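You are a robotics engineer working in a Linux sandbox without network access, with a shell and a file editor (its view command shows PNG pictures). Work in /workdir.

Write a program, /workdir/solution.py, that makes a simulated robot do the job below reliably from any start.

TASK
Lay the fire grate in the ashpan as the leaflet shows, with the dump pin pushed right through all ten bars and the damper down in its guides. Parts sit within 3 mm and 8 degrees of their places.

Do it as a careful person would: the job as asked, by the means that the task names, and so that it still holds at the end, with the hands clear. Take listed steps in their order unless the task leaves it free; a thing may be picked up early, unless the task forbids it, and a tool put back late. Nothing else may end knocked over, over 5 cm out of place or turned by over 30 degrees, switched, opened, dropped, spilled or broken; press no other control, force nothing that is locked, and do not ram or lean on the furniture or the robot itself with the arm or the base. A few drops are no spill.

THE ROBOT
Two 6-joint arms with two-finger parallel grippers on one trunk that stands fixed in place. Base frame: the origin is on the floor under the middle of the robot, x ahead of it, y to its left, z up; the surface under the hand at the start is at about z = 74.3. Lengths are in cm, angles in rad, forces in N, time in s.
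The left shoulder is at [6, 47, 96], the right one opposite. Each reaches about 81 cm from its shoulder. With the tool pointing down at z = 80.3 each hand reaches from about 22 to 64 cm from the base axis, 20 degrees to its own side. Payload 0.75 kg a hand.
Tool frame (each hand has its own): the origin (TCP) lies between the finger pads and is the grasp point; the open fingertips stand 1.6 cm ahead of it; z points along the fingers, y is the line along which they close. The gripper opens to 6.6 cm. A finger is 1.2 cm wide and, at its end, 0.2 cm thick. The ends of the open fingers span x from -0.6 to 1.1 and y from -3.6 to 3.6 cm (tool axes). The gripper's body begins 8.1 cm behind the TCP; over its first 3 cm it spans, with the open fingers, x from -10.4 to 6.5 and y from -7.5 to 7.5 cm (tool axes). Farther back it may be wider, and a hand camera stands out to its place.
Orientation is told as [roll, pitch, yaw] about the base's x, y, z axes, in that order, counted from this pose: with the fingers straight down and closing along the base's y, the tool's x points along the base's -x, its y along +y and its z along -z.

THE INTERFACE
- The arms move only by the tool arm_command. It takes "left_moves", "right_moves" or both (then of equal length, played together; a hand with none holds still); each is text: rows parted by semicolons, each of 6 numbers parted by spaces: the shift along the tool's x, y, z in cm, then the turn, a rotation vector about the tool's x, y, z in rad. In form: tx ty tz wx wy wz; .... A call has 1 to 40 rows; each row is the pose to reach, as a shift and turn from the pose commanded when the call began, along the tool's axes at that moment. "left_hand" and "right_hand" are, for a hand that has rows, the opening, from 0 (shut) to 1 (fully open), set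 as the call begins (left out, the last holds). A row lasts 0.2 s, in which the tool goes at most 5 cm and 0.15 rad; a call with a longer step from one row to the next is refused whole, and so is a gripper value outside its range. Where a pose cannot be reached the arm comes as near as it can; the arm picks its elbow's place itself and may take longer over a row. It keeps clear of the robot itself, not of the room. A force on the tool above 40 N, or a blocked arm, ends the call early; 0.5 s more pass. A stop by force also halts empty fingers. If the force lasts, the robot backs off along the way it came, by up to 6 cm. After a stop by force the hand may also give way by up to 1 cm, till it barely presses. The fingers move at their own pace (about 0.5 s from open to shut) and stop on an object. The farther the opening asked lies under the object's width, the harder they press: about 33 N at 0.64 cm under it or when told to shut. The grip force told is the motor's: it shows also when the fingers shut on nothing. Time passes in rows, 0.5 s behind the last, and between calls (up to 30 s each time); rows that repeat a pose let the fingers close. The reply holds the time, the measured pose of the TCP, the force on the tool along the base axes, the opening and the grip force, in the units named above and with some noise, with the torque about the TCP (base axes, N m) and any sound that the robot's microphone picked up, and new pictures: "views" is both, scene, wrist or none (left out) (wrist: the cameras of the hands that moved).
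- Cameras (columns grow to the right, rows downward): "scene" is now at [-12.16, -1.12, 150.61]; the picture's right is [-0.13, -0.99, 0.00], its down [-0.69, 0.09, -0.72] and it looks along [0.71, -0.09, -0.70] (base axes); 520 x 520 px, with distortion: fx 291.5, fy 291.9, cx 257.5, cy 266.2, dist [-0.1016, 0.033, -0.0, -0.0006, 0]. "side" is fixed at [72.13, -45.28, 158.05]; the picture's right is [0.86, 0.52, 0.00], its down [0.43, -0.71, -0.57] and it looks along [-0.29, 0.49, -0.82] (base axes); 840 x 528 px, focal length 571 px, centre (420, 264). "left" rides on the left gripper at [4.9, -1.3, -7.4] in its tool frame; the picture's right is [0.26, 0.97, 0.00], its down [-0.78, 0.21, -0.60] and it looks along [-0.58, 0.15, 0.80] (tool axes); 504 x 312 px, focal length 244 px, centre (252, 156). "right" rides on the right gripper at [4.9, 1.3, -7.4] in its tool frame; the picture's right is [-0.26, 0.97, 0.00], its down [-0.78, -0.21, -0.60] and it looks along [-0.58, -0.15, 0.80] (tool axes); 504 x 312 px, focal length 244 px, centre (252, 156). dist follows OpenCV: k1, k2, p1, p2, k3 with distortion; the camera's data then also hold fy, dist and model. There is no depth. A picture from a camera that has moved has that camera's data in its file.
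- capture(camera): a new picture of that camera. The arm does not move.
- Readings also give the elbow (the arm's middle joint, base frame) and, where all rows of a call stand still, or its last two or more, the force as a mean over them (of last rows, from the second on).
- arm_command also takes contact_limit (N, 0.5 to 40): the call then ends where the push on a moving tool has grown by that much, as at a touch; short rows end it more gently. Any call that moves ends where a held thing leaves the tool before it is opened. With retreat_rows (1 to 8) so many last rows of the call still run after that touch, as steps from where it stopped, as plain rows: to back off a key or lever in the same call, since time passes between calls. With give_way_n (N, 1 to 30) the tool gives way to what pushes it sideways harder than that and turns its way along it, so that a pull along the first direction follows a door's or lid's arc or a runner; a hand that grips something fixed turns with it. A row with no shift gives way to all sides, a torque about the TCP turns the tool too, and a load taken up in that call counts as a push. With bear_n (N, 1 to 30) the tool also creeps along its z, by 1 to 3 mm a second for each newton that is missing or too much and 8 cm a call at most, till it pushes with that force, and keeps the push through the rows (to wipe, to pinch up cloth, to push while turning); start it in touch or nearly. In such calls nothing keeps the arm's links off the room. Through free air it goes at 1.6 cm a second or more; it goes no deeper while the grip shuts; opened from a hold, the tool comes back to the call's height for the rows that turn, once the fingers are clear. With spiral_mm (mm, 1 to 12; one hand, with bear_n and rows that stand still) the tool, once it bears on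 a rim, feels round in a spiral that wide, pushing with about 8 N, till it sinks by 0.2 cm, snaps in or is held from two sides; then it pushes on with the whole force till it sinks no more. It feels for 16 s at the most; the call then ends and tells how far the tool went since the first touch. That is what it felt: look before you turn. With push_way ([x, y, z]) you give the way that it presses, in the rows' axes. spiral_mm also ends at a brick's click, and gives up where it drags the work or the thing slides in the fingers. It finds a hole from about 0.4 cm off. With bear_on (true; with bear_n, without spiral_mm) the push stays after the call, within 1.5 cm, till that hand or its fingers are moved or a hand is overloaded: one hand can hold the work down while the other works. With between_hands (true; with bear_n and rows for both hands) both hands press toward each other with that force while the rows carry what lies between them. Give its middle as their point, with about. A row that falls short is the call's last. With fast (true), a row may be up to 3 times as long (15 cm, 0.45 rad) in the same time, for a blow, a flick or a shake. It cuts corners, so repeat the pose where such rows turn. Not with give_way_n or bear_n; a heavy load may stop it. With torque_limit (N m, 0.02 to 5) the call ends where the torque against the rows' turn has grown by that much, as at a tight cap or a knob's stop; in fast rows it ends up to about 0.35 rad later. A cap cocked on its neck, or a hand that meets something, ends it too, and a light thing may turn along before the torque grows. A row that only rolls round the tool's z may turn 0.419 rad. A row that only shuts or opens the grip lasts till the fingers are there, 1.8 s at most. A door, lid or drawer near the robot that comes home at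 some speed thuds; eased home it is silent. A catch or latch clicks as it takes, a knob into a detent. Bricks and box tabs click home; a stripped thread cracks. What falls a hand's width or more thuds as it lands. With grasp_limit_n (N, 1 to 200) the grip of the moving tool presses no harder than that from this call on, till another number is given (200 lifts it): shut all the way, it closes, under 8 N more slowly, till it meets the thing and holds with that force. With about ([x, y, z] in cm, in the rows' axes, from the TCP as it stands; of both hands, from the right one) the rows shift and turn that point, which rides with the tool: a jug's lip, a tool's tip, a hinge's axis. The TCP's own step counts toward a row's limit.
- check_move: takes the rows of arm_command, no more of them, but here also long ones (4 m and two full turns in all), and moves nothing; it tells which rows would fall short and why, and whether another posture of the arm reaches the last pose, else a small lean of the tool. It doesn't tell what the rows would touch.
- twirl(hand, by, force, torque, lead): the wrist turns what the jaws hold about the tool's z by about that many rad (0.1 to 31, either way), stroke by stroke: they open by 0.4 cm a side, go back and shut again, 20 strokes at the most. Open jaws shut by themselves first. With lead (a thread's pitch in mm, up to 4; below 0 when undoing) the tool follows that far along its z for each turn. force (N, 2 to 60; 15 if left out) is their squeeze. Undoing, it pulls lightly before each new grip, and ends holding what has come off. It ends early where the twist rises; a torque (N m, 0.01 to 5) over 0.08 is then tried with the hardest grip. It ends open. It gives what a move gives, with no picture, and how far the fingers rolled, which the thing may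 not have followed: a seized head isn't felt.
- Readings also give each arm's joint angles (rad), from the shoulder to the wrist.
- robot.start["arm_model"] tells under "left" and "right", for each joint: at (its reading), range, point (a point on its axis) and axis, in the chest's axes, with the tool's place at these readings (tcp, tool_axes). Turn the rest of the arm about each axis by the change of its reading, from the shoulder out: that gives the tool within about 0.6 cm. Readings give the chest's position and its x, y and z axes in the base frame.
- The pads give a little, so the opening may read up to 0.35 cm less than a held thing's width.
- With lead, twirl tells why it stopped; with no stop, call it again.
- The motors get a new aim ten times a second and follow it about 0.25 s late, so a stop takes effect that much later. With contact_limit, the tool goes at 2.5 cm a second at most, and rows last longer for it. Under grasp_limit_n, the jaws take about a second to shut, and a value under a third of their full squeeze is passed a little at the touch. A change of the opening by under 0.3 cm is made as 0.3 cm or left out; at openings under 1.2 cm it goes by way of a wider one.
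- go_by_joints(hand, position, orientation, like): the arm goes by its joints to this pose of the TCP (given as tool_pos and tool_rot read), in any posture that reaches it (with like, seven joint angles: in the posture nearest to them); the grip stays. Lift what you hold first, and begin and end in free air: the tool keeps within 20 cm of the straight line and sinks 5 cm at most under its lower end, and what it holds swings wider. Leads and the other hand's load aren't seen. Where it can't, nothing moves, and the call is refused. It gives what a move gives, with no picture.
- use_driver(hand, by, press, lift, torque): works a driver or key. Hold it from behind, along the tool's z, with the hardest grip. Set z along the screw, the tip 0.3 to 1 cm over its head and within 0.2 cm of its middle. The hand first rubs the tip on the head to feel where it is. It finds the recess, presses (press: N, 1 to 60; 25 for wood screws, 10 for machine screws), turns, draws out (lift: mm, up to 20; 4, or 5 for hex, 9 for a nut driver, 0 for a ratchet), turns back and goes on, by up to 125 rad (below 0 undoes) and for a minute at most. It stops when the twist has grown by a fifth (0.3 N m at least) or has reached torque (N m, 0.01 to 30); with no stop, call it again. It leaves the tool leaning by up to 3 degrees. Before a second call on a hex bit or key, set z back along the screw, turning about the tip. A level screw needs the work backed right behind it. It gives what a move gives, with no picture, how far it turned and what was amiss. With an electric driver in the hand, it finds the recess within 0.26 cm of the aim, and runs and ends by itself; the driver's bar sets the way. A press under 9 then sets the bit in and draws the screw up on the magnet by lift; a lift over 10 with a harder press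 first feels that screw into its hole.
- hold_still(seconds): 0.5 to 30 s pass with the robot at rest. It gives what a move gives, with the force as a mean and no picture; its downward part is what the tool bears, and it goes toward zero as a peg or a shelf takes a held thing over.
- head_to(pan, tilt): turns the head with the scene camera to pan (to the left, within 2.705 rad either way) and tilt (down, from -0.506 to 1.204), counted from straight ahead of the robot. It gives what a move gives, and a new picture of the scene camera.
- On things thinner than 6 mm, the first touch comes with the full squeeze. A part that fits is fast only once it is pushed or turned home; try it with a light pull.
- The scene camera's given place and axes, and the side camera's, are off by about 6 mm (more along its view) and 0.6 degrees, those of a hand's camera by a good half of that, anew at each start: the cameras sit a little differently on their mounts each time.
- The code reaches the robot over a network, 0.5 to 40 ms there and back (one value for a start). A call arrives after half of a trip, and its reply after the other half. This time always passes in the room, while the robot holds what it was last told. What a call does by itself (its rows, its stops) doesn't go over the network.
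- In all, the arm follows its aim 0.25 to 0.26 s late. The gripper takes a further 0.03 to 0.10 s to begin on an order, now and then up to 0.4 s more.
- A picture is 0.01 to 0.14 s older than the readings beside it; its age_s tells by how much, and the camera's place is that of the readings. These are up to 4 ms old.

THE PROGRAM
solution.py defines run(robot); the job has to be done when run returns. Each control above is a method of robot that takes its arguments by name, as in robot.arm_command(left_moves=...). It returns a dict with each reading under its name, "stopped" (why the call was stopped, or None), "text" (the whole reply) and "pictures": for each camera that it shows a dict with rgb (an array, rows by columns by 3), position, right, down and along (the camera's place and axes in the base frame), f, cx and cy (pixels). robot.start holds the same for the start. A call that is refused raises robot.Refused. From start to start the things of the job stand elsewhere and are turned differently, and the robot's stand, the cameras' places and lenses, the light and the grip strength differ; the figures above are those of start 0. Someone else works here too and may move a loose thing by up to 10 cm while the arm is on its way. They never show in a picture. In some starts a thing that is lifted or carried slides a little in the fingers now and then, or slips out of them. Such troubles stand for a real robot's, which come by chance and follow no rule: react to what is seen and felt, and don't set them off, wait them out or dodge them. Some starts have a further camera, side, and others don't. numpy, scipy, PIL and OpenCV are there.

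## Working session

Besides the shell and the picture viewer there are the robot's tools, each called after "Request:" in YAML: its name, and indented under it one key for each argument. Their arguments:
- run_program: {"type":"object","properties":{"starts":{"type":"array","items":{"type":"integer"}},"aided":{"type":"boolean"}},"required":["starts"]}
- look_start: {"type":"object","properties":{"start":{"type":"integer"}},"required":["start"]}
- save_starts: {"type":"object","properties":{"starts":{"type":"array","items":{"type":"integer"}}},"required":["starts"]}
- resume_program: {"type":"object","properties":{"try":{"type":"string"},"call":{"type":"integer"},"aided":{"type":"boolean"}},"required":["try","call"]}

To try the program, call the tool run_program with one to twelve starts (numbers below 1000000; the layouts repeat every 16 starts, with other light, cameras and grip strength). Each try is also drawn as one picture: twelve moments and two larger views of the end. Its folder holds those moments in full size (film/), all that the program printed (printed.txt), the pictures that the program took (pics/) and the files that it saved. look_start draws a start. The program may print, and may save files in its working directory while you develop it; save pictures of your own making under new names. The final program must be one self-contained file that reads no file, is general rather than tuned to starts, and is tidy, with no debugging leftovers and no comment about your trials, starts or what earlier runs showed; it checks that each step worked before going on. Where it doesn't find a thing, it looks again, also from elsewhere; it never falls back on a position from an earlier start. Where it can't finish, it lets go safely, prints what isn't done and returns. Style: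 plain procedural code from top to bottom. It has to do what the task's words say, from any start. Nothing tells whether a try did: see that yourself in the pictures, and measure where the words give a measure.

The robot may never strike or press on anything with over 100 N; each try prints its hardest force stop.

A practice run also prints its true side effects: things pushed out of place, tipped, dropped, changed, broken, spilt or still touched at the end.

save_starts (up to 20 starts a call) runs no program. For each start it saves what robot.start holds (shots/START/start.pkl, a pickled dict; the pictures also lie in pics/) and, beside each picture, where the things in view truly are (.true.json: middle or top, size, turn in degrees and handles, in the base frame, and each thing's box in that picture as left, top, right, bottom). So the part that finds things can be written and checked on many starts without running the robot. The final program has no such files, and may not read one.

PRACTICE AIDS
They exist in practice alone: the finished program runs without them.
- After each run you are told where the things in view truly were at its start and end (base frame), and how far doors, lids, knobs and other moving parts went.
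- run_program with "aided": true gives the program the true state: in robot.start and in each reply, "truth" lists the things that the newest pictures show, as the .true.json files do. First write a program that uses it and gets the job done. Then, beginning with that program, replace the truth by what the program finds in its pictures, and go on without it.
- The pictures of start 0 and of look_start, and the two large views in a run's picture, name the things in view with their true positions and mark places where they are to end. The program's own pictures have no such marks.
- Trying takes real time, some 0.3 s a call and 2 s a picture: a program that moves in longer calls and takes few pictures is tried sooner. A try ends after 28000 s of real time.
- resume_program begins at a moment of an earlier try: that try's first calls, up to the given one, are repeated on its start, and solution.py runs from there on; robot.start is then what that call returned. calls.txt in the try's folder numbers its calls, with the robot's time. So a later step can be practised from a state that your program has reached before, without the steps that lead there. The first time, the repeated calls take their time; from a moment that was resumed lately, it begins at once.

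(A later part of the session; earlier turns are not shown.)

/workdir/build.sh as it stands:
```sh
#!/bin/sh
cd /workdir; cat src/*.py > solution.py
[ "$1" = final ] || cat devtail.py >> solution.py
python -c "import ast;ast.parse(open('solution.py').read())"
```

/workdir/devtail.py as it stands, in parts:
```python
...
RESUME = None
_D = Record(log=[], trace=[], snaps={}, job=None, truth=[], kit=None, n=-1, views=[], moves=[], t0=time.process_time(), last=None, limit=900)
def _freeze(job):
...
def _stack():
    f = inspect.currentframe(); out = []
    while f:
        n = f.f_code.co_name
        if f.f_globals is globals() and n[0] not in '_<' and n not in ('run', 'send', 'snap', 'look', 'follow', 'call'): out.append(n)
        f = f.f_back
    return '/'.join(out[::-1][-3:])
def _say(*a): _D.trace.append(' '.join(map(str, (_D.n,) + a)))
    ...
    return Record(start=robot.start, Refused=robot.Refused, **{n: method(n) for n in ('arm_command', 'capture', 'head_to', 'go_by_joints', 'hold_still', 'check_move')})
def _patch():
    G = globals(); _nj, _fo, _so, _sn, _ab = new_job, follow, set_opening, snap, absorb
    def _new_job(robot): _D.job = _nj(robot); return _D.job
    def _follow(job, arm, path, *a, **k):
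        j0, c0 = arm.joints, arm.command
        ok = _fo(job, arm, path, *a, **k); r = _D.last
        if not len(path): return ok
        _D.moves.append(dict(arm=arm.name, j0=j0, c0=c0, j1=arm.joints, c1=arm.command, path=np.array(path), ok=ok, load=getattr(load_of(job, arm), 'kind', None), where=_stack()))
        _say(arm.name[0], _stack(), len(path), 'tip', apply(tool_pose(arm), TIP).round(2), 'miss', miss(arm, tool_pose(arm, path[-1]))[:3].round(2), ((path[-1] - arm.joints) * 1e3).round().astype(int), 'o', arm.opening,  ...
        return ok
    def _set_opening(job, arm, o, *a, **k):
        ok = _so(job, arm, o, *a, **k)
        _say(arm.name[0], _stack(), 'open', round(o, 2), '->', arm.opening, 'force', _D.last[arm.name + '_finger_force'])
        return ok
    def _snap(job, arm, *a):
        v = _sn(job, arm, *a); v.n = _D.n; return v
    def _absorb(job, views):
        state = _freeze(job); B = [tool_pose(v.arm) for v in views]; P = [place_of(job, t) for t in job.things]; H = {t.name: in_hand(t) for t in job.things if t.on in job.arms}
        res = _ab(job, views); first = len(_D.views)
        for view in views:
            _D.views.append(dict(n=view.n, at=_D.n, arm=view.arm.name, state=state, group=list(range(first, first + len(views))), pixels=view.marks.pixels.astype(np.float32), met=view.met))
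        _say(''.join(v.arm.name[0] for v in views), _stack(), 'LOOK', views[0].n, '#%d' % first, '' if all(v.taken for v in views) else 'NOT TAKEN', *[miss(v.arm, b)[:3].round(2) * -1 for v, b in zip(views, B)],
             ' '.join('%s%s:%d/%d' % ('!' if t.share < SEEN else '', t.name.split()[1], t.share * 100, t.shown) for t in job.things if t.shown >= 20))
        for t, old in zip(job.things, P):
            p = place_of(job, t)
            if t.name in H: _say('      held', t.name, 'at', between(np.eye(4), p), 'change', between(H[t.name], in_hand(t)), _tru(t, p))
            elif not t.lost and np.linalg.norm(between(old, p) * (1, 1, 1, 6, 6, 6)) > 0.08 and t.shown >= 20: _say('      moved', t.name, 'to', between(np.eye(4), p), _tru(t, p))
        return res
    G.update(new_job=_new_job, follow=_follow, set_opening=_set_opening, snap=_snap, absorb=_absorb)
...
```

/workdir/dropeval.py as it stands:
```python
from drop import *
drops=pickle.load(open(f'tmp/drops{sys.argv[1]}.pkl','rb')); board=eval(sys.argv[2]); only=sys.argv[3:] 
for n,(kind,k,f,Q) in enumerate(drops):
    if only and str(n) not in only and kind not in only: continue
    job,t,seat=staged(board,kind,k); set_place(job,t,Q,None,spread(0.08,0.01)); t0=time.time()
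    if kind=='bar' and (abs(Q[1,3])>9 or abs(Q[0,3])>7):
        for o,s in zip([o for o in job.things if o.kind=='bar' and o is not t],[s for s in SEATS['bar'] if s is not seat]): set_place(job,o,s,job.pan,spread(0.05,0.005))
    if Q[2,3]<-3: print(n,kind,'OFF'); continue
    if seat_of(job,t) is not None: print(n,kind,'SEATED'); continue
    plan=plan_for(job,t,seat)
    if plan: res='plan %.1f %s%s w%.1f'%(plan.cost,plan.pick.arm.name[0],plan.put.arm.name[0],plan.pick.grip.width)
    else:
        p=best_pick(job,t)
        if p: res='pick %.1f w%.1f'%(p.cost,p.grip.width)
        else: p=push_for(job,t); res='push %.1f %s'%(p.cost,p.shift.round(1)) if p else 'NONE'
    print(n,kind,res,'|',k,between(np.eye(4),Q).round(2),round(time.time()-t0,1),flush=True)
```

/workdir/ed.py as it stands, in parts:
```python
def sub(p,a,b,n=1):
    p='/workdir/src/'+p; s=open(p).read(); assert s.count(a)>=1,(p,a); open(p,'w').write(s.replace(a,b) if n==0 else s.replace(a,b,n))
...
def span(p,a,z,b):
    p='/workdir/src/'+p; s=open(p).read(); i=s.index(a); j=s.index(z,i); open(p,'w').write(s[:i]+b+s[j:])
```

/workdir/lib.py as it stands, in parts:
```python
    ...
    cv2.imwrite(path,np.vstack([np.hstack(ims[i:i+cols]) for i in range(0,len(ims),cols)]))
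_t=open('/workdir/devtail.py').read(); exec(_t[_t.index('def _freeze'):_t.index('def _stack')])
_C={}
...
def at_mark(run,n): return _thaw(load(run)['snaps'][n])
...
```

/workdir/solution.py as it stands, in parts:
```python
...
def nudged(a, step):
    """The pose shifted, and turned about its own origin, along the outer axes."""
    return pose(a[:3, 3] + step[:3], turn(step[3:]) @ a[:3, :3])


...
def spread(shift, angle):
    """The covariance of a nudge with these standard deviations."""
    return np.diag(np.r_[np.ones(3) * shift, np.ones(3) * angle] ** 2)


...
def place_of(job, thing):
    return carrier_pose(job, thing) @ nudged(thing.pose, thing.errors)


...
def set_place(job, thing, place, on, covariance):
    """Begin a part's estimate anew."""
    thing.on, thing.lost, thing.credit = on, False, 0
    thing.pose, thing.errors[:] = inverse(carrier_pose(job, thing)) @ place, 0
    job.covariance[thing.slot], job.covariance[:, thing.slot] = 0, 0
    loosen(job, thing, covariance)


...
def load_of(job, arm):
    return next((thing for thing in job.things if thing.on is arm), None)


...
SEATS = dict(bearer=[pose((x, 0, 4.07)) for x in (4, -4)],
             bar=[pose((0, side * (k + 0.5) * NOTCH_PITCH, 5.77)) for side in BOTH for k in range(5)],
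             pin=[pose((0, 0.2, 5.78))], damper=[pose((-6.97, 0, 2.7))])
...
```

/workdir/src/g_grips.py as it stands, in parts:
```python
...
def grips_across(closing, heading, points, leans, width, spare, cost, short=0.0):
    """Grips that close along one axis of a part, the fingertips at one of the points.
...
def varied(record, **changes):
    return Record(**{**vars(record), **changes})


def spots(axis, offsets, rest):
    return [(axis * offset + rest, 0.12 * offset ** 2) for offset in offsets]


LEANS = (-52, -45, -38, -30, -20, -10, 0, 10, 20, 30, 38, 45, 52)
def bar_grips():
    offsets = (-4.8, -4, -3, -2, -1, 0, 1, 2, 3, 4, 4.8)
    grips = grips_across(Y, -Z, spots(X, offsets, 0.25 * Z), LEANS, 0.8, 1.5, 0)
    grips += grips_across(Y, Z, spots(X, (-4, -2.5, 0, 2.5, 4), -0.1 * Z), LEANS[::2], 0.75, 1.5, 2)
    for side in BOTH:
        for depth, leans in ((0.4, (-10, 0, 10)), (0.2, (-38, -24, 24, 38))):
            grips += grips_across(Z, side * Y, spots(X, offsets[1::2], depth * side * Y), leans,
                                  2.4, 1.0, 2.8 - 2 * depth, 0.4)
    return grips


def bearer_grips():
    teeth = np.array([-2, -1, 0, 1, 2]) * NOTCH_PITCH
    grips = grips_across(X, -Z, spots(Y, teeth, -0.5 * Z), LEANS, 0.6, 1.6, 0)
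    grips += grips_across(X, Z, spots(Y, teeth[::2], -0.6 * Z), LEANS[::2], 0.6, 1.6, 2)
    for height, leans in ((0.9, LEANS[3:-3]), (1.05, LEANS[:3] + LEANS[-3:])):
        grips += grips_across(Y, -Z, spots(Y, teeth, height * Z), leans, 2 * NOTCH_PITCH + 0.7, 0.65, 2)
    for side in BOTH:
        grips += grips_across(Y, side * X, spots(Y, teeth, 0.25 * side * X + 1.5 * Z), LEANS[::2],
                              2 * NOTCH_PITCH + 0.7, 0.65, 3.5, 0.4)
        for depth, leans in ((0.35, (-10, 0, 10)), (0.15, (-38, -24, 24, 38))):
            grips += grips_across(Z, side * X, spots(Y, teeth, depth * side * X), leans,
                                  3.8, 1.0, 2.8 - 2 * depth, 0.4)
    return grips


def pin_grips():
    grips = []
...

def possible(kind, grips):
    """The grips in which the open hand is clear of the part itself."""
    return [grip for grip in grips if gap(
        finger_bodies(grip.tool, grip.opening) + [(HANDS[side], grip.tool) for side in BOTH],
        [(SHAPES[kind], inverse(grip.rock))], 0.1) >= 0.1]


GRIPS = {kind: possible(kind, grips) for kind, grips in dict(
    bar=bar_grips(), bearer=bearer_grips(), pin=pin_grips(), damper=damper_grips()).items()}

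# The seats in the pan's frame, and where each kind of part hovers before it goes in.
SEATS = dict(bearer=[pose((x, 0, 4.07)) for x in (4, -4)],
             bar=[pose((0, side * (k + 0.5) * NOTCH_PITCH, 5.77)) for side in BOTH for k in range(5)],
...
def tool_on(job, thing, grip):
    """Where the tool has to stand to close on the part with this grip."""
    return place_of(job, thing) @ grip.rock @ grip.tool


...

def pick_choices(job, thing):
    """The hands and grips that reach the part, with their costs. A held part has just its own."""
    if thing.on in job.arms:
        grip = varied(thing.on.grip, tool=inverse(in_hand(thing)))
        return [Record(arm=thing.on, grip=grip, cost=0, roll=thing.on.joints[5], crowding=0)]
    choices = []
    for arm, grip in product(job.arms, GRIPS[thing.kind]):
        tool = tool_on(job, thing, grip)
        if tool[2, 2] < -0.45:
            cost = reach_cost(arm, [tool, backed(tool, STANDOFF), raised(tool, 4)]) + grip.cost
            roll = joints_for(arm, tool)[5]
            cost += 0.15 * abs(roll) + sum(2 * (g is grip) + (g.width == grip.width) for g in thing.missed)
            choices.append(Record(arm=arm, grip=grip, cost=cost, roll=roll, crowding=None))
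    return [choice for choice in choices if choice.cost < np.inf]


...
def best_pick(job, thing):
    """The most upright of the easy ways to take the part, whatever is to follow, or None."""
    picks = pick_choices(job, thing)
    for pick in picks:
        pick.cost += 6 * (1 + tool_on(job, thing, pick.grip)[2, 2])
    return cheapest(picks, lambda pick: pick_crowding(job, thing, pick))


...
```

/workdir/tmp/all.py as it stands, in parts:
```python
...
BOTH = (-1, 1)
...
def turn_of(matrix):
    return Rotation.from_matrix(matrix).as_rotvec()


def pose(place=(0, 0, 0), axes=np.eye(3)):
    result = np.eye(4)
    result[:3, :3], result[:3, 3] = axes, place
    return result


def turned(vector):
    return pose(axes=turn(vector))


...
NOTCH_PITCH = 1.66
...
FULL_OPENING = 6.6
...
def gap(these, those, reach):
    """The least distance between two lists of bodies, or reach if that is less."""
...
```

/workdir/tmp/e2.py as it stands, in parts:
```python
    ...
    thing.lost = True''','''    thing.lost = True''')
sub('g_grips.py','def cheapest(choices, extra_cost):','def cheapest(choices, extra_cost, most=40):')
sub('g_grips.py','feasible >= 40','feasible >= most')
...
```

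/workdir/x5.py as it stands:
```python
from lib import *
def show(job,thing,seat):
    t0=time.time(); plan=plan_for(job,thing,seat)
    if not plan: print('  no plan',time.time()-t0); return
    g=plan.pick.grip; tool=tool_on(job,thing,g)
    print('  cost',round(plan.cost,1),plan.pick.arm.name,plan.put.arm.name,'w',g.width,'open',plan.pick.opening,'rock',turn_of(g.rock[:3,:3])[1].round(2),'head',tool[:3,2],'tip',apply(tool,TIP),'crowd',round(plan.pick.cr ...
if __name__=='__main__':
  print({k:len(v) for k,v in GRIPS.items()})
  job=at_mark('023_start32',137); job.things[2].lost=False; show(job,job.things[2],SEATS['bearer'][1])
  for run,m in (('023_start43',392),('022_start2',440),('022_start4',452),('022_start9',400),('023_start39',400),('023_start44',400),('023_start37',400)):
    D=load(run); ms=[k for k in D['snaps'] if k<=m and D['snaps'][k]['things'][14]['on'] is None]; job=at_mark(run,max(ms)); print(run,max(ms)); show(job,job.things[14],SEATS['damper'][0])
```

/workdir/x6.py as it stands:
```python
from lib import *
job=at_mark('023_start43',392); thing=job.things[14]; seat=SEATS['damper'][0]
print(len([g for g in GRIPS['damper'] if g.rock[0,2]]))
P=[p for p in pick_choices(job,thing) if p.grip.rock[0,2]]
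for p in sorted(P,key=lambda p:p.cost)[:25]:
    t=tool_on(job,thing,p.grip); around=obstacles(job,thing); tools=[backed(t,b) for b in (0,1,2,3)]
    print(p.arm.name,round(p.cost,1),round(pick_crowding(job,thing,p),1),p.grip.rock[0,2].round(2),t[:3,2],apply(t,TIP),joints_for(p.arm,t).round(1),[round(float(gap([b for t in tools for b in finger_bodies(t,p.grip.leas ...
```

```bash
cd /workdir && python - <<'E'
from ed import *
span('g_grips.py','    for side in BOTH:\n        offsets = (-4, -2, 0, 2, 4)','def possible(','''    for side in BOTH:
        grips += grips_across(Z, side * X, spots(Y, (-4, -2, 0, 2, 4), 0.55 * side * X), LEANS[::2],
                              4.4, 1.2, 2)
    return grips + rocked(by_faces, Y, -2.2 * Z, (0.25, 0.45, 0.6))


def awkward_grips(kind):
    """Grips that only serve to get a fallen part out of a tight or far place."""
    angles, grips = (-0.7, -0.45, -0.25, 0.25, 0.45, 0.7), []
    for side in BOTH if kind == "bar" else ():
        grips += rocked(grips_across(Y, -side * Z, spots(X, (-3, 0, 3), 0.4 * side * Z), LEANS[::2],
                                     0.8, 1.0, 0, 0.2), X, -0.6 * side * Z, angles)
        grips += grips_across(Y, -side * Z, spots(X, (-3, 0, 3), 0.6 * side * Z), LEANS[2:-2], 0.8, 0.45, 3)
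    for side in BOTH if kind == "bearer" else ():
        teeth = np.arange(-3, 4) * NOTCH_PITCH
        grips += rocked(grips_across(X, -side * Z, spots(Y, teeth[1::2], 0.9 * side * Z), LEANS[::2],
                                     0.6, 1.0, 0, 0.2), Y, -1.5 * side * Z, angles)
        grips += grips_across(Y, side * X, spots(Y, teeth, 0.25 * side * X + 1.5 * Z), LEANS,
                              2 * NOTCH_PITCH + 0.7, 0.65, 3.5, 0.4)
    return grips


''')
sub('g_grips.py','''        grips += grips_across(Y, side * X, spots(Y, teeth, 0.25 * side * X + 1.5 * Z), LEANS[::2],
                              2 * NOTCH_PITCH + 0.7, 0.65, 3.5, 0.4)
''','')
sub('g_grips.py','''def spots(axis''','''def rocked(grips, axis, foot, angles):
    """The grips, each coming at a slant. The closing fingers rock the part round on its foot."""
    sweeps = 4 * np.linalg.norm(foot) * np.abs(angles)
    return [varied(grip, rock=pose(foot) @ turned(axis * angle) @ pose(-foot), opening=grip.opening + sweep,
                   least=grip.least + sweep, cost=grip.cost + 2 + 4 * abs(angle))
            for grip, (angle, sweep) in product(grips, zip(angles, sweeps))]


def spots(axis''')
sub('g_grips.py','''    return [grip for grip in grips if gap(''','''    return [grip for grip in grips if grip.opening <= FULL_OPENING and gap(''')
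sub('g_grips.py','def pick_choices(job, thing):','def pick_choices(job, thing, grips):')
sub('g_grips.py','''    for arm, grip in product(job.arms, GRIPS[thing.kind]):
        tool = tool_on''','''    for arm, grip in product(job.arms, grips):
        tool = tool_on''')
sub('g_grips.py','''    picks = pick_choices(job, thing)
    for pick in picks:''','''    picks = pick_choices(job, thing, GRIPS[thing.kind] + AWKWARD_GRIPS[thing.kind])
    for pick in picks:''')
sub('g_grips.py','''    picks = pick_choices(job, thing)
    direct''','''    picks = pick_choices(job, thing, GRIPS[thing.kind])
    direct''')
sub('g_grips.py','''
# The seats in the pan's frame''','''AWKWARD_GRIPS = {kind: possible(kind, awkward_grips(kind)) for kind in GRIPS}

# The seats in the pan's frame''')
E
sed -i 's/pick_choices(job,thing)/pick_choices(job,thing,GRIPS[thing.kind])/' v1.py x6.py
python - <<'E'
s=open('/workdir/dropeval.py').read()
s=s.replace("res='pick %.1f w%.1f'%(p.cost,p.grip.width)","res='pick %.1f w%.1f o%.1f rock%.2f head%s'%(p.cost,p.grip.width,p.opening,np.linalg.norm(turn_of(p.grip.rock[:3,:3])),tool_on(job,t,p.grip)[:3,2].round(1))")
s=s.replace("else: p=push_for","elif os.environ.get('NOPUSH'): res='NONE'\n        else: p=push_for").replace("from drop import *","from drop import *\nimport os")
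open('/workdir/dropeval.py','w').write(s)
E
export OMP_NUM_THREADS=1 OPENBLAS_NUM_THREADS=1 NOPUSH=1
python -c "
from lib import *
print({k:(len(v),len(AWKWARD_GRIPS[k])) for k,v in GRIPS.items()})"
timeout 500 python dropeval.py 0 "(46,0)" $( (grep "NONE\|push" tmp/f46.txt; grep "bearer NONE" tmp/e46.txt) | awk '{print $1}') > tmp/g46.txt 2>&1 & timeout 500 python dropeval.py 0 "(56,5)" $( (grep "NONE\|push" tmp/f56.txt; grep "bearer NONE" tmp/e56.txt) | awk '{print $1}') > tmp/g56.txt 2>&1; wait; cat tmp/g46.txt; echo; cat tmp/g56.txt
```

```text
{'bar': (496, 612), 'bearer': (434, 716), 'pin': (384, 0), 'damper': (693, 0)}
1 bar pick 5.5 w0.8 o3.5 rock0.70 head[-0.1 -0.5 -0.9] | 6 [ 0.07 10.41  1.23  0.22 -0.01 -0.11] 5.6
2 bar pick 5.5 w0.8 o2.9 rock0.45 head[ 0.1 -0.7 -0.7] | 7 [-0.17 10.87  0.87 -1.21 -0.1   0.08] 1.2
25 bar pick 5.2 w0.8 o2.9 rock0.45 head[ 0.1 -0.6 -0.8] | 7 [-0.48 11.14  0.9  -1.14 -0.07  0.05] 1.2
44 bar NONE | 2 [  0.   -10.28   0.36  -1.51   0.    -0.  ] 1.6
47 bearer pick 5.3 w0.6 o4.3 rock0.45 head[ 0.6 -0.  -0.8] | 0 [ 14.19 -13.58   1.04   0.01   1.99  -0.01] 0.4
49 bar pick 4.5 w0.8 o2.9 rock0.45 head[-0.   0.4 -0.9] | 1 [ -0.53 -10.26   1.2    0.    -0.     0.  ] 5.4
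56 bar NONE | 8 [ 0.19 10.24  0.37  1.5  -0.   -0.  ] 1.5
60 bearer NONE | 0 [ 9.13 -5.09  0.3  -0.03  1.57  0.03] 0.7
62 bar pick 4.4 w0.8 o2.9 rock0.45 head[-0.  -0.4 -0.9] | 8 [-0.4  10.42  1.2   0.   -0.   -0.07] 5.2
68 bar pick 6.2 w0.8 o3.5 rock0.70 head[ 0.1 -0.1 -1. ] | 3 [-0.28 -6.26  6.65 -0.82 -0.1   0.14] 4.5
71 bearer NONE | 0 [ 9.27 -1.56  0.86  0.05  1.27 -0.07] 1.1
72 bearer NONE | 0 [ 9.38 -4.34  0.29  0.01  1.58 -0.01] 0.7
79 bar pick 5.8 w0.8 o2.9 rock0.45 head[-0.   0.4 -0.9] | 3 [  0.36 -10.01   1.2    0.     0.     0.03] 5.7
83 bearer pick 5.4 w0.6 o3.1 rock0.25 head[ 0.4 -0.  -0.9] | 0 [ 8.11 -8.04  1.69 -0.01 -0.64 -0.02] 2.8
90 bearer pick 5.3 w0.6 o4.3 rock0.45 head[ 0.7 -0.  -0.8] | 0 [ 14.25 -13.87   1.02   0.     1.98  -0.  ] 0.4
92 bar pick 4.9 w0.8 o2.4 rock0.25 head[ 0.3 -0.2 -0.9] | 5 [-0.15  0.79  6.09  0.    0.07  0.03] 5.7
132 bearer pick 5.7 w0.6 o5.8 rock0.70 head[ 0.5  0.1 -0.9] | 0 [ 14.77 -12.86   0.83  -0.11   1.95   0.17] 0.4
133 bar pick 4.4 w0.8 o2.9 rock0.45 head[ 0.   0.4 -0.9] | 4 [ -0.44 -10.34   1.2    0.    -0.    -0.01] 5.3
134 bar pick 5.2 w0.8 o2.9 rock0.45 head[-0.  -0.6 -0.8] | 5 [ 0.26 10.51  0.77 -1.14  0.03 -0.05] 1.1
140 bar pick 4.9 w0.8 o2.9 rock0.45 head[-0.  0. -1.] | 1 [  0.45 -12.52   1.22  -0.41   0.    -0.  ] 5.9
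143 bearer NONE | 0 [ 8.48 -8.92  1.3  -0.04 -0.98 -0.07] 3.0
149 bearer pick 5.9 w0.6 o5.8 rock0.70 head[ 0.5  0.2 -0.8] | 0 [ 15.03 -14.14   0.72   0.11   1.94  -0.17] 0.4

1 bar pick 5.5 w0.8 o3.5 rock0.70 head[-0.1 -0.5 -0.9] | 6 [ 0.07 10.41  1.23  0.22 -0.01 -0.11] 4.7
2 bar pick 5.5 w0.8 o2.9 rock0.45 head[ 0.1 -0.7 -0.7] | 7 [-0.17 10.87  0.87 -1.21 -0.1   0.08] 0.7
5 bearer NONE | 0 [12.55 -1.51  0.98  0.21 -1.18  0.31] 0.5
11 bearer pick 9.2 w4.0 o4.7 rock0.00 head[ 0.6 -0.  -0.8] | 0 [ 10.73 -13.67   1.02  -0.    -1.98  -0.  ] 0.7
12 bearer NONE | 1 [ 9.56  7.76  0.29  0.02  1.58 -0.02] 0.4
17 bearer pick 8.4 w4.0 o4.7 rock0.00 head[ 0.6 -0.  -0.8] | 1 [ 7.81  8.93  1.9  -0.   -0.   -0.07] 2.0
23 bearer NONE | 0 [ 9.59 -7.86  1.9  -0.    0.   -0.06] 1.0
24 bearer pick 9.1 w4.0 o4.7 rock0.00 head[ 0.5  0.  -0.8] | 0 [ 10.75 -13.63   1.02   0.    -1.98   0.01] 0.7
25 bar pick 5.2 w0.8 o2.9 rock0.45 head[ 0.1 -0.6 -0.8] | 7 [-0.48 11.14  0.9  -1.14 -0.07  0.05] 0.6
29 bearer pick 11.9 w4.0 o4.7 rock0.00 head[ 0.7  0.  -0.7] | 0 [ 8.9  -8.57  1.9  -0.   -0.    0.04] 1.1
44 bar NONE | 2 [  0.   -10.28   0.36  -1.51   0.    -0.  ] 0.8
47 bearer pick 8.8 w0.6 o4.3 rock0.45 head[ 0.6  0.3 -0.7] | 0 [ 14.19 -13.58   1.04   0.01   1.99  -0.01] 0.4
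49 bar pick 5.7 w0.8 o2.9 rock0.45 head[ 0.3  0.4 -0.8] | 1 [ -0.53 -10.26   1.2    0.    -0.     0.  ] 3.5
56 bar NONE | 8 [ 0.19 10.24  0.37  1.5  -0.   -0.  ] 1.0
60 bearer NONE | 0 [ 9.13 -5.09  0.3  -0.03  1.57  0.03] 0.4
62 bar pick 4.4 w0.8 o2.9 rock0.45 head[-0.  -0.4 -0.9] | 8 [-0.4  10.42  1.2   0.   -0.   -0.07] 4.3
68 bar pick 7.3 w0.8 o2.9 rock0.45 head[ 0.4 -0.3 -0.9] | 3 [-0.28 -6.26  6.65 -0.82 -0.1   0.14] 2.5
71 bearer NONE | 0 [ 9.27 -1.56  0.86  0.05  1.27 -0.07] 0.4
72 bearer NONE | 0 [ 9.38 -4.34  0.29  0.01  1.58 -0.01] 0.4
79 bar pick 7.2 w0.8 o2.7 rock0.45 head[ 0.3  0.4 -0.8] | 3 [  0.36 -10.01   1.2    0.     0.     0.03] 3.7
83 bearer NONE | 0 [ 8.11 -8.04  1.69 -0.01 -0.64 -0.02] 1.6
89 bearer NONE | 0 [ 9.83 -4.59  0.87 -0.05  1.25  0.07] 0.5
90 bearer pick 8.7 w0.6 o4.3 rock0.45 head[ 0.6  0.3 -0.7] | 0 [ 14.25 -13.87   1.02   0.     1.98  -0.  ] 0.4
92 bar pick 5.6 w0.8 o2.4 rock0.25 head[ 0.3 -0.2 -0.9] | 5 [-0.15  0.79  6.09  0.    0.07  0.03] 2.8
95 bearer pick 7.9 w0.6 o5.8 rock0.70 head[ 0.5  0.5 -0.7] | 0 [ 10.04 -10.28   2.03  -0.18  -1.19  -0.27] 0.5
101 bearer NONE | 0 [  8.96 -11.02   0.29  -0.01  -1.58  -0.01] 0.8
120 bearer pick 10.5 w0.6 o5.8 rock0.70 head[ 0.8  0.4 -0.6] | 1 [-2.88  2.01  4.06  0.42 -1.58 -0.14] 1.9
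125 bearer NONE | 0 [ 10.27 -13.49   0.95   0.03  -1.88   0.04] 0.9
126 bearer pick 7.4 w0.6 o4.3 rock0.45 head[ 0.5  0.5 -0.8] | 0 [ 12.84 -13.56   2.54  -0.08   0.    -0.22] 0.9
132 bearer NONE | 0 [ 14.77 -12.86   0.83  -0.11   1.95   0.17] 0.4
133 bar pick 5.6 w0.8 o2.9 rock0.45 head[ 0.3  0.4 -0.8] | 4 [ -0.44 -10.34   1.2    0.    -0.    -0.01] 3.4
134 bar pick 5.2 w0.8 o2.9 rock0.45 head[-0.  -0.6 -0.8] | 5 [ 0.26 10.51  0.77 -1.14  0.03 -0.05] 0.7
140 bar pick 5.6 w0.8 o3.5 rock0.70 head[ 0.3  0.3 -0.9] | 1 [  0.45 -12.52   1.22  -0.41   0.    -0.  ] 2.6
143 bearer NONE | 0 [ 8.48 -8.92  1.3  -0.04 -0.98 -0.07] 1.0
144 bearer pick 10.4 w4.0 o4.7 rock0.00 head[ 0.7  0.1 -0.7] | 0 [10.74 -9.47  1.89  0.    0.01  0.09] 1.0
149 bearer pick 9.7 w0.6 o4.3 rock0.45 head[ 0.7  0.2 -0.7] | 0 [ 15.03 -14.14   0.72   0.11   1.94  -0.17] 0.4
```

```bash
cd /workdir && cat > x7.py <<'E'
from x5 import *
rng=np.random.default_rng(0)
for run,m in (('023_start43',392),('022_start4',449),('022_start2',386),('022_start9',399)):
    print(run)
    for k in range(3):
        job=at_mark(run,m); d=job.things[14]
        set_place(job,d,nudged(place_of(job,d),rng.normal(size=6)*(0.08,0.08,0.04,0.015,0.025,0.03)),None,spread(0.1,0.01))
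        show(job,d,SEATS['damper'][0])
E
OMP_NUM_THREADS=1 python x7.py | cut -c1-140
python - <<'E'
s=open('/workdir/devtail.py').read()
s=s.replace("""        j0, c0 = arm.joints, arm.command
""","""        j0, c0 = arm.joints, arm.command
        load = load_of(job, arm); where = _stack()
        if _D.stress and load and len(path) > 3 and (where.endswith('lift/glide') or where.startswith('carry')) and _D.rng.random() < _D.stress_p.get(load.kind, 0):
            _D.stress -= 1; n = _D.rng.integers(len(path) * 2 // 3, len(path) + 1) if 'lift' in where else _D.rng.integers(1, len(path))
            _fo(job, arm, path[:n]); _so(job, arm, arm.opening + 1.2); _so(job, arm, 0); arm.halted = True
            print('STRESS', load.name, where, place_of(job, load)[:3, 3]); _say('STRESS', load.name); return False
""")
s=s.replace("limit=900)","limit=1500, stress=0, stress_p=dict(bearer=0.3, bar=0.15, pin=0.3, damper=0.25))")
s=s.replace("    _patch()\n","    _patch(); _D.rng = np.random.default_rng(int(abs(robot.start['left_tool_pos'][0]) * 100))\n")
open('/workdir/devtail.py','w').write(s)
E
./build.sh && echo "_D.stress = 6" >> solution.py
```

```text
023_start43
  cost 14.1 right left w 0.3 open 5.960000000000001 rock 0.45 head [ 0.334  0.792 -0.511] tip [-15.424 -10.435   2.494] crowd 0.0 j [0.599 0
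  cost 12.2 right left w 0.3 open 5.960000000000001 rock 0.45 head [ 0.263  0.846 -0.463] tip [-15.363 -10.318   2.501] crowd 0.0 j [0.534 0
  cost 12.5 right left w 0.3 open 5.960000000000001 rock 0.45 head [ 0.271  0.847 -0.457] tip [-15.681 -10.429   2.455] crowd 0.3 j [0.539 0
022_start4
  cost 11.2 left right w 0.3 open 4.2 rock 0.25 head [ 0.272 -0.84  -0.468] tip [-18.084  -5.071   2.195] crowd 0.0 j [ 0.799  0.74   1.9   
  cost 11.9 left right w 0.3 open 5.960000000000001 rock 0.45 head [ 0.204 -0.818 -0.539] tip [-17.688  -5.305   2.597] crowd 0.0 j [ 0.777 
  cost 11.2 left right w 0.3 open 4.2 rock 0.25 head [ 0.262 -0.846 -0.464] tip [-18.163  -5.151   2.154] crowd 0.0 j [ 0.795  0.745  1.896 
022_start2
  cost 8.5 right left w 4.4 open 5.6000000000000005 rock 0.0 head [ 0.086  0.376 -0.922] tip [-18.607 -14.409   0.508] crowd 0.0 j [ 0.768  
  cost 8.2 right left w 4.4 open 5.6000000000000005 rock 0.0 head [ 0.018  0.35  -0.936] tip [-18.469 -14.34    0.457] crowd 0.0 j [0.746 0.
  cost 8.4 right left w 4.4 open 5.6000000000000005 rock 0.0 head [ 0.066  0.336 -0.939] tip [-18.42  -14.318   0.477] crowd 0.0 j [0.777 0.
022_start9
  cost 10.3 right left w 4.4 open 5.6000000000000005 rock 0.0 head [-0.049  0.489 -0.871] tip [-19.304 -14.66    0.218] crowd 0.9 j [ 0.782 
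  cost 10.0 right left w 4.4 open 5.6000000000000005 rock 0.0 head [-0.088  0.473 -0.877] tip [-19.219 -14.825   0.42 ] crowd 0.8 j [ 0.766 
  cost 10.7 right left w 4.4 open 5.6000000000000005 rock 0.0 head [-0.095  0.447 -0.889] tip [-18.964 -14.706   0.441] crowd 1.5 j [ 0.772 
```

```bash
cd /workdir && sed -i 's/(0.25, 0.45, 0.6))/(0.25, 0.4, 0.5))/' src/g_grips.py && ./build.sh && echo "_D.stress = 6" >> solution.py
```

```text
(no output)
```

Request:
run_program:
  starts: [0,1,6,13]

```text
start 0: the program ran to its end; ended at 966 s after 556 calls; force stops 0; side effects: none; picture: runs/026_start0/film.png
truly, at the start (base frame, cm): notched bearer middle [58.5, 13.5, 77.4], turned -90.0 degrees; notched bearer middle [58.5, -13.5, 77.4], turned -90.0 degrees; fire bar middle [46.0, 12.8, 76.7], turned -90.0 degrees; fire bar middle [46.0, 15.7, 76.7], turned -90.0 degrees; fire bar middle [46.0, 18.6, 76.7], turned -90.0 degrees; fire bar middle [46.0, 21.5, 76.7], turned -90.0 degrees; fire bar middle [46.0, 24.4, 76.7], turned -90.0 degrees; fire bar middle [46.0, -12.8, 76.7], turned -90.0 degrees; fire bar middle [46.0, -15.7, 76.7], turned -90.0 degrees; fire bar middle [46.0, -18.6, 76.7], turned -90.0 degrees; fire bar middle [46.0, -21.5, 76.7], turned -90.0 degrees; fire bar middle [46.0, -24.4, 76.7], turned -90.0 degrees; damper middle [32.9, -10.9, 77.4], turned 52.0 degrees; dump pin middle [33.4, 13.5, 77.2], turned 0.0 degrees; ashpan middle [45.6, 0.0, 79.0], turned -90.0 degrees; grate kit board middle [46.0, 0.0, 75.9], turned -90.0 degrees
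truly, at the end (base frame, cm): notched bearer middle [50.1, 0.0, 79.6], turned -90.0 degrees; notched bearer middle [42.1, 0.1, 79.6], turned -90.0 degrees; fire bar middle [46.2, 0.8, 81.3], turned -90.0 degrees; fire bar middle [46.2, 2.6, 81.3], turned -90.0 degrees; fire bar middle [46.1, 4.2, 81.3], turned -90.0 degrees; fire bar middle [46.2, 5.9, 81.3], turned -90.0 degrees; fire bar middle [46.2, 7.5, 81.3], turned -90.0 degrees; fire bar middle [46.2, -0.8, 81.3], turned -90.0 degrees; fire bar middle [46.0, -2.5, 81.3], turned -90.0 degrees; fire bar middle [46.0, -4.1, 81.3], turned -90.0 degrees; fire bar middle [46.1, -5.8, 81.3], turned -90.0 degrees; fire bar middle [46.1, -7.4, 81.3], turned -90.0 degrees; damper middle [38.1, 0.1, 78.2], turned -90.0 degrees; dump pin middle [46.1, 0.0, 81.2], turned -1.0 degrees; engine lamp middle [32.3, 45.0, 77.3], turned -90.0 degrees; grease cup middle [32.5, 38.5, 75.8], turned -90.0 degrees
search damper 14 True [-13.852 -10.278   2.166   0.278  -0.087   2.464] [(251, 852, -0.05), (243, 832, -0.07), (183, 852, -0.27), (179, 847, -0.27)]
STRESS bearer 1 lay/lift/glide [ 12.536 -13.515   5.852]
bearer 1 False 2.6 rr 
search bearer 1 True [ 12.495 -13.57    1.88    0.005   0.001  -3.14 ] [(459, 1701, -0.02), (456, 1702, -0.02), (0, 348, 1.0), (0, 351, 1.0)]
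STRESS bar 5 carry/travel/go_to [-0.687 -4.876 13.967]
bar 5 False 2.3 rr 
search bar 5 True [ 0.294 -4.951  7.181  0.022  0.    -0.04 ] [(285, 844, -0.01), (285, 844, -0.01), (285, 844, -0.01), (284, 844, -0.01)]
STRESS pin 13 lay/lift/glide [-12.666  13.565   4.787]
pin 13 False 0.5 rr 
search pin 13 True [-12.508  13.395   1.837   0.008  -1.29    0.004] [(305, 1006, -0.04), (293, 970, -0.04), (287, 996, -0.04), (285, 926, -0.04)]
The grate is laid, the pin pushed through and the damper down.

start 1: the program ran to its end; ended at 2265 s after 855 calls; force stops 0; side effects: none; picture: runs/026_start1/film.png
truly, at the start (base frame, cm): notched bearer middle [58.5, 13.5, 77.4], turned -90.0 degrees; notched bearer middle [58.5, -13.5, 77.4], turned -90.0 degrees; fire bar middle [46.0, 12.8, 76.7], turned -90.0 degrees; fire bar middle [46.0, 15.7, 76.7], turned -90.0 degrees; fire bar middle [46.0, 18.6, 76.7], turned -90.0 degrees; fire bar middle [46.0, 21.5, 76.7], turned -90.0 degrees; fire bar middle [46.0, 24.4, 76.7], turned -90.0 degrees; fire bar middle [46.0, -12.8, 76.7], turned -90.0 degrees; fire bar middle [46.0, -15.7, 76.7], turned -90.0 degrees; fire bar middle [46.0, -18.6, 76.7], turned -90.0 degrees; fire bar middle [46.0, -21.5, 76.7], turned -90.0 degrees; fire bar middle [46.0, -24.4, 76.7], turned -90.0 degrees; damper middle [30.8, -11.3, 76.0], turned 93.0 degrees; dump pin middle [33.4, 13.5, 77.2], turned 0.0 degrees; safety valve middle [40.5, 31.5, 76.9], turned -90.0 degrees; grease cup middle [32.5, 31.5, 75.8], turned -90.0 degrees
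truly, at the end (base frame, cm): notched bearer middle [42.0, 0.0, 79.6], turned -89.0 degrees; notched bearer middle [50.0, 0.1, 79.6], turned -89.0 degrees; fire bar middle [8.5, 15.9, 5.0], turned 68.0 degrees; fire bar middle [45.8, 0.9, 81.3], turned -89.0 degrees; fire bar middle [45.9, -7.4, 81.3], turned 91.0 degrees; fire bar middle [45.8, 2.5, 81.3], turned -89.0 degrees; fire bar middle [45.9, 4.2, 81.3], turned -89.0 degrees; fire bar middle [45.9, -0.7, 81.3], turned -89.0 degrees; fire bar middle [45.7, 5.9, 81.3], turned -89.0 degrees; fire bar middle [46.1, -4.1, 81.3], turned -89.0 degrees; fire bar middle [46.1, -2.4, 81.3], turned -89.0 degrees; fire bar middle [46.1, -5.7, 81.3], turned -89.0 degrees; damper middle [30.8, -11.3, 76.0], turned 93.0 degrees; dump pin middle [33.6, 13.6, 77.2], turned -180.0 degrees; engine lamp middle [32.3, 45.0, 77.3], turned -90.0 degrees; grease cup middle [32.5, 38.5, 75.8], turned -90.0 degrees
search damper 14 True [-16.153 -11.342   0.856  -0.563  -0.021  -3.04 ] [(284, 1010, -0.07), (259, 1005, -0.02), (195, 955, -0.58), (178, 953, -0.6)]
STRESS bearer 1 lay/lift/glide [ 12.589 -13.365   5.4  ]
bearer 1 False 2.4 rr 
search bearer 1 True [ 12.516 -13.469   1.895  -0.008  -0.001  -3.138] [(506, 1722, -0.01), (494, 1692, -0.01), (4, 1319, -0.09), (4, 1319, -0.09)]
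STRESS bar 4 lay/lift/glide [ -0.169 -15.669   4.618]
bar 4 False 2.3 rr 
search bar 4 True [ -0.213 -14.861   1.177   0.01   -2.216  -2.214] [(282, 823, -0.05), (281, 822, -0.05), (281, 822, -0.05), (279, 818, -0.05)]
STRESS bar 5 lay/lift/glide [ -0.03  -18.569   4.684]
bar 5 False 2.2 rr 
search bar 5 True [ -0.224 -18.626   1.167   0.002   0.002  -0.003] [(271, 699, -0.05), (271, 699, -0.05), (271, 699, -0.05), (269, 696, -0.05)]
STRESS bar 6 carry/travel/go_to [-0.426 -2.728 12.478]
bar 6 False 2.2 rr 
search bar 6 True [ 0.004 -2.316  5.801  0.014 -0.     0.006] [(386, 838, 0.0), (386, 839, 0.0), (386, 839, 0.0), (385, 836, 0.0)]
STRESS bar 8 carry/travel/go_to [-8.048  4.371 21.565]
bar 8 False 8.5 lr 
search bar 8 False [-8.048  4.371 21.565  0.593 -0.389 -2.119] [(0, 190, -1.19), (0, 248, -1.15), (0, 172, -1.23), (0, 172, -1.23)]
STRESS bar 9 lay/lift/glide [ 0.134 15.57   3.744]
bar 9 False 8.0 lr 
search bar 9 True [ 0.003 15.621  1.173 -0.022  0.001 -0.002] [(299, 769, -0.04), (299, 768, -0.04), (299, 767, -0.04), (299, 768, -0.04)]
no plan bar
search bar 8 False [-8.048  4.371 21.565  0.593 -0.389 -2.119] [(-31, 877, 0.35), (-37, 686, 0.36), (-38, 685, 0.32), (-54, 882, 0.32)]
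no plan bar
search bar 8 False [-8.048  4.371 21.565  0.593 -0.389 -2.119] [(1, 761, 0.4), (1, 761, 0.4), (0, 247, -1.13), (0, 175, -1.24)]
no plan bar
search bar 8 False [-8.048  4.371 21.565  0.593 -0.389 -2.119] [(5, 747, 0.4), (5, 747, 0.4), (0, 242, -1.18), (0, 506, -1.12)]
no plan bar
Not done, still to be put in: bar x 1, pin x 1, damper x 1

start 6: the program ran to its end; ended at 1754 s after 820 calls; force stops 0; side effects: none; picture: runs/026_start6/film.png
truly, at the start (base frame, cm): notched bearer middle [58.5, 8.5, 77.4], turned -90.0 degrees; notched bearer middle [58.5, -18.5, 77.4], turned -90.0 degrees; fire bar middle [46.0, 7.8, 76.7], turned -90.0 degrees; fire bar middle [46.0, 10.7, 76.7], turned -90.0 degrees; fire bar middle [46.0, 13.6, 76.7], turned -90.0 degrees; fire bar middle [46.0, 16.5, 76.7], turned -90.0 degrees; fire bar middle [46.0, 19.4, 76.7], turned -90.0 degrees; fire bar middle [46.0, -17.8, 76.7], turned -90.0 degrees; fire bar middle [46.0, -20.7, 76.7], turned -90.0 degrees; fire bar middle [46.0, -23.6, 76.7], turned -90.0 degrees; fire bar middle [46.0, -26.5, 76.7], turned -90.0 degrees; fire bar middle [46.0, -29.4, 76.7], turned -90.0 degrees; damper middle [30.6, -15.3, 76.2], turned 120.0 degrees; dump pin middle [33.4, 8.5, 77.2], turned 0.0 degrees; ashpan middle [45.6, -5.0, 79.0], turned -90.0 degrees; grease cup middle [32.5, 26.5, 75.8], turned -90.0 degrees
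truly, at the end (base frame, cm): notched bearer middle [42.1, -5.0, 79.6], turned -90.0 degrees; notched bearer middle [50.0, -5.0, 79.6], turned -90.0 degrees; fire bar middle [46.0, -12.5, 81.3], turned 90.0 degrees; fire bar middle [46.0, -4.2, 81.3], turned -90.0 degrees; fire bar middle [46.0, 2.4, 81.3], turned -90.0 degrees; fire bar middle [46.0, -2.5, 81.3], turned -90.0 degrees; fire bar middle [46.0, -0.9, 81.3], turned -90.0 degrees; fire bar middle [46.1, -5.8, 81.3], turned -90.0 degrees; fire bar middle [46.0, -7.5, 81.3], turned -90.0 degrees; fire bar middle [46.0, 0.8, 81.3], turned -89.0 degrees; fire bar middle [46.0, -9.2, 81.3], turned -90.0 degrees; fire bar middle [46.1, -10.8, 81.3], turned -90.0 degrees; damper middle [38.0, -5.0, 78.2], turned -90.0 degrees; dump pin middle [46.1, -4.9, 81.2], turned -180.0 degrees; engine lamp middle [32.3, 40.0, 77.3], turned -90.0 degrees; grease cup middle [32.5, 33.5, 75.8], turned -90.0 degrees
search damper 14 True [-16.183 -10.599   1.302  -0.777  -0.472  -2.549] [(435, 972, -0.05), (430, 974, -0.05), (310, 951, -0.6), (308, 950, -0.6)]
STRESS bearer 2 lay/lift/glide [12.767 13.364  5.571]
bearer 2 False 3.2 ll 
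search bearer 2 True [10.266 13.542  0.995 -0.001 -1.922  0.002] [(546, 1743, 0.04), (545, 1743, 0.04), (545, 1743, 0.04), (545, 1745, 0.04)]
no plan bearer
set down bearer 2
search bearer 2 True [ 9.592 15.08   0.295 -0.001 -1.592 -0.001] [(535, 1243, -0.05), (535, 1242, -0.05), (534, 1242, -0.05), (534, 1238, -0.05)]
no plan bearer
STRESS bar 4 lay/lift/glide [ -0.223 -15.707   3.753]
bar 4 False 1.8 rr 
search bar 4 True [ -0.153 -15.786   1.167  -0.007  -0.004  -3.141] [(309, 695, -0.06), (308, 693, -0.06), (308, 691, -0.06), (308, 691, -0.06)]
STRESS bar 5 lay/lift/glide [  0.014 -18.606   5.085]
bar 5 False 1.8 rr 
search bar 5 True [ -0.214 -18.662   1.182   0.      0.002   0.001] [(323, 738, -0.03), (323, 738, -0.03), (323, 738, -0.03), (322, 737, -0.03)]
STRESS bar 5 lay/lift/glide [ -0.199 -18.866   3.855]
bar 5 False 1.7 rr 
search bar 5 True [ -0.517 -17.75    1.185   0.016   2.212   2.223] [(333, 883, -0.03), (332, 883, -0.04), (332, 883, -0.04), (332, 883, -0.04)]
STRESS bar 10 lay/lift/glide [ 0.253 18.71   4.748]
bar 10 False 3.6 ll 
search bar 10 True [ 0.138 17.724  1.203 -0.011 -2.181  2.251] [(289, 726, 0.03), (289, 727, 0.03), (289, 727, 0.03), (289, 726, 0.03)]
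STRESS bar 10 carry/travel/go_to [-7.047  3.089 13.813]
bar 10 False 9.0 lr 
search bar 10 True [-10.3     3.471   0.38    1.144  -1.222  -1.269] [(332, 699, -0.06), (332, 699, -0.06), (332, 699, -0.06), (332, 699, -0.06)]
no plan bar
search bar 10 True [-9.187 15.691  0.37  -1.211 -1.128  1.172] [(147, 281, -0.04), (147, 281, -0.04), (147, 281, -0.04), (146, 280, -0.04)]
The grate is laid, the pin pushed through and the damper down.

start 13: the program ran to its end; ended at 1088 s after 384 calls; force stops 0; side effects: none; picture: runs/026_start13/film.png
truly, at the start (base frame, cm): notched bearer middle [58.5, 13.5, 77.4], turned -90.0 degrees; notched bearer middle [58.5, -13.5, 77.4], turned -90.0 degrees; fire bar middle [46.0, 12.8, 76.7], turned -90.0 degrees; fire bar middle [46.0, 15.7, 76.7], turned -90.0 degrees; fire bar middle [46.0, 18.6, 76.7], turned -90.0 degrees; fire bar middle [46.0, 21.5, 76.7], turned -90.0 degrees; fire bar middle [46.0, 24.4, 76.7], turned -90.0 degrees; fire bar middle [46.0, -12.8, 76.7], turned -90.0 degrees; fire bar middle [46.0, -15.7, 76.7], turned -90.0 degrees; fire bar middle [46.0, -18.6, 76.7], turned -90.0 degrees; fire bar middle [46.0, -21.5, 76.7], turned -90.0 degrees; fire bar middle [46.0, -24.4, 76.7], turned -90.0 degrees; damper middle [33.4, -15.0, 77.7], turned -90.0 degrees; dump pin middle [33.4, 13.5, 77.2], turned 0.0 degrees; ashpan middle [45.6, 0.0, 79.0], turned -90.0 degrees; grate kit board middle [46.0, 0.0, 75.9], turned -90.0 degrees
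truly, at the end (base frame, cm): notched bearer middle [58.0, 15.1, 78.6], turned -90.0 degrees; notched bearer middle [50.0, 0.1, 79.6], turned -90.0 degrees; fire bar middle [46.0, 12.8, 76.7], turned -90.0 degrees; fire bar middle [46.0, 15.7, 76.7], turned -90.0 degrees; fire bar middle [46.0, 18.6, 76.7], turned -90.0 degrees; fire bar middle [46.0, 21.5, 76.7], turned -90.0 degrees; fire bar middle [46.0, 24.4, 76.7], turned -90.0 degrees; fire bar middle [46.0, -12.8, 76.7], turned -90.0 degrees; fire bar middle [46.0, -15.7, 76.7], turned -90.0 degrees; fire bar middle [46.0, -18.6, 76.7], turned -90.0 degrees; fire bar middle [46.0, -21.5, 76.7], turned -90.0 degrees; fire bar middle [46.0, -24.4, 76.7], turned -90.0 degrees; damper middle [33.4, -15.0, 77.6], turned -90.0 degrees; dump pin middle [33.4, 13.5, 77.2], turned 0.0 degrees; engine lamp middle [32.3, 45.0, 77.3], turned -90.0 degrees; grease cup middle [32.5, 38.5, 75.8], turned -90.0 degrees
bearer 2 False 2.9 ll 
search bearer 2 False [12.292 13.581 10.818  0.004  0.006 -0.004] [(0, 130, 1.0), (0, 187, 1.0), (0, 128, 1.0), (0, 218, 1.0)]
STRESS bearer 2 carry/travel/go_to [11.982 13.594 12.871]
set down bearer 2
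search bearer 2 False [11.982 13.594 12.871 -0.    -0.003 -0.022] [(0, 8, 1.0), (0, 489, -1.19), (0, 511, -1.19), (0, 522, -0.99)]
STRESS bearer 1 lay/lift/glide [ 12.758 -13.581   6.203]
bearer 1 False 2.3 rr 
search bearer 1 True [ 12.583 -13.666   1.86   -0.011   0.004   3.14 ] [(425, 1478, -0.07), (425, 1479, -0.07), (0, 614, 1.0), (0, 292, -1.04)]
no plan bearer
search bearer 2 False [11.982 13.594 12.871 -0.    -0.003 -0.022] [(0, 9, 1.0), (0, 528, -0.96), (0, 535, -0.91), (0, 462, -1.24)]
no plan bearer
search bearer 2 False [11.982 13.594 12.871 -0.    -0.003 -0.022] [(0, 8, 1.0), (0, 442, -1.24), (0, 141, -0.85), (0, 543, -1.15)]
no plan bearer
search bearer 2 False [11.982 13.594 12.871 -0.    -0.003 -0.022] [(0, 8, 1.0), (0, 451, -1.25), (0, 187, -1.25), (0, 436, -0.87)]
no plan bearer
Not done, still to be put in: bearer x 1, bar x 10, pin x 1, damper x 1
```

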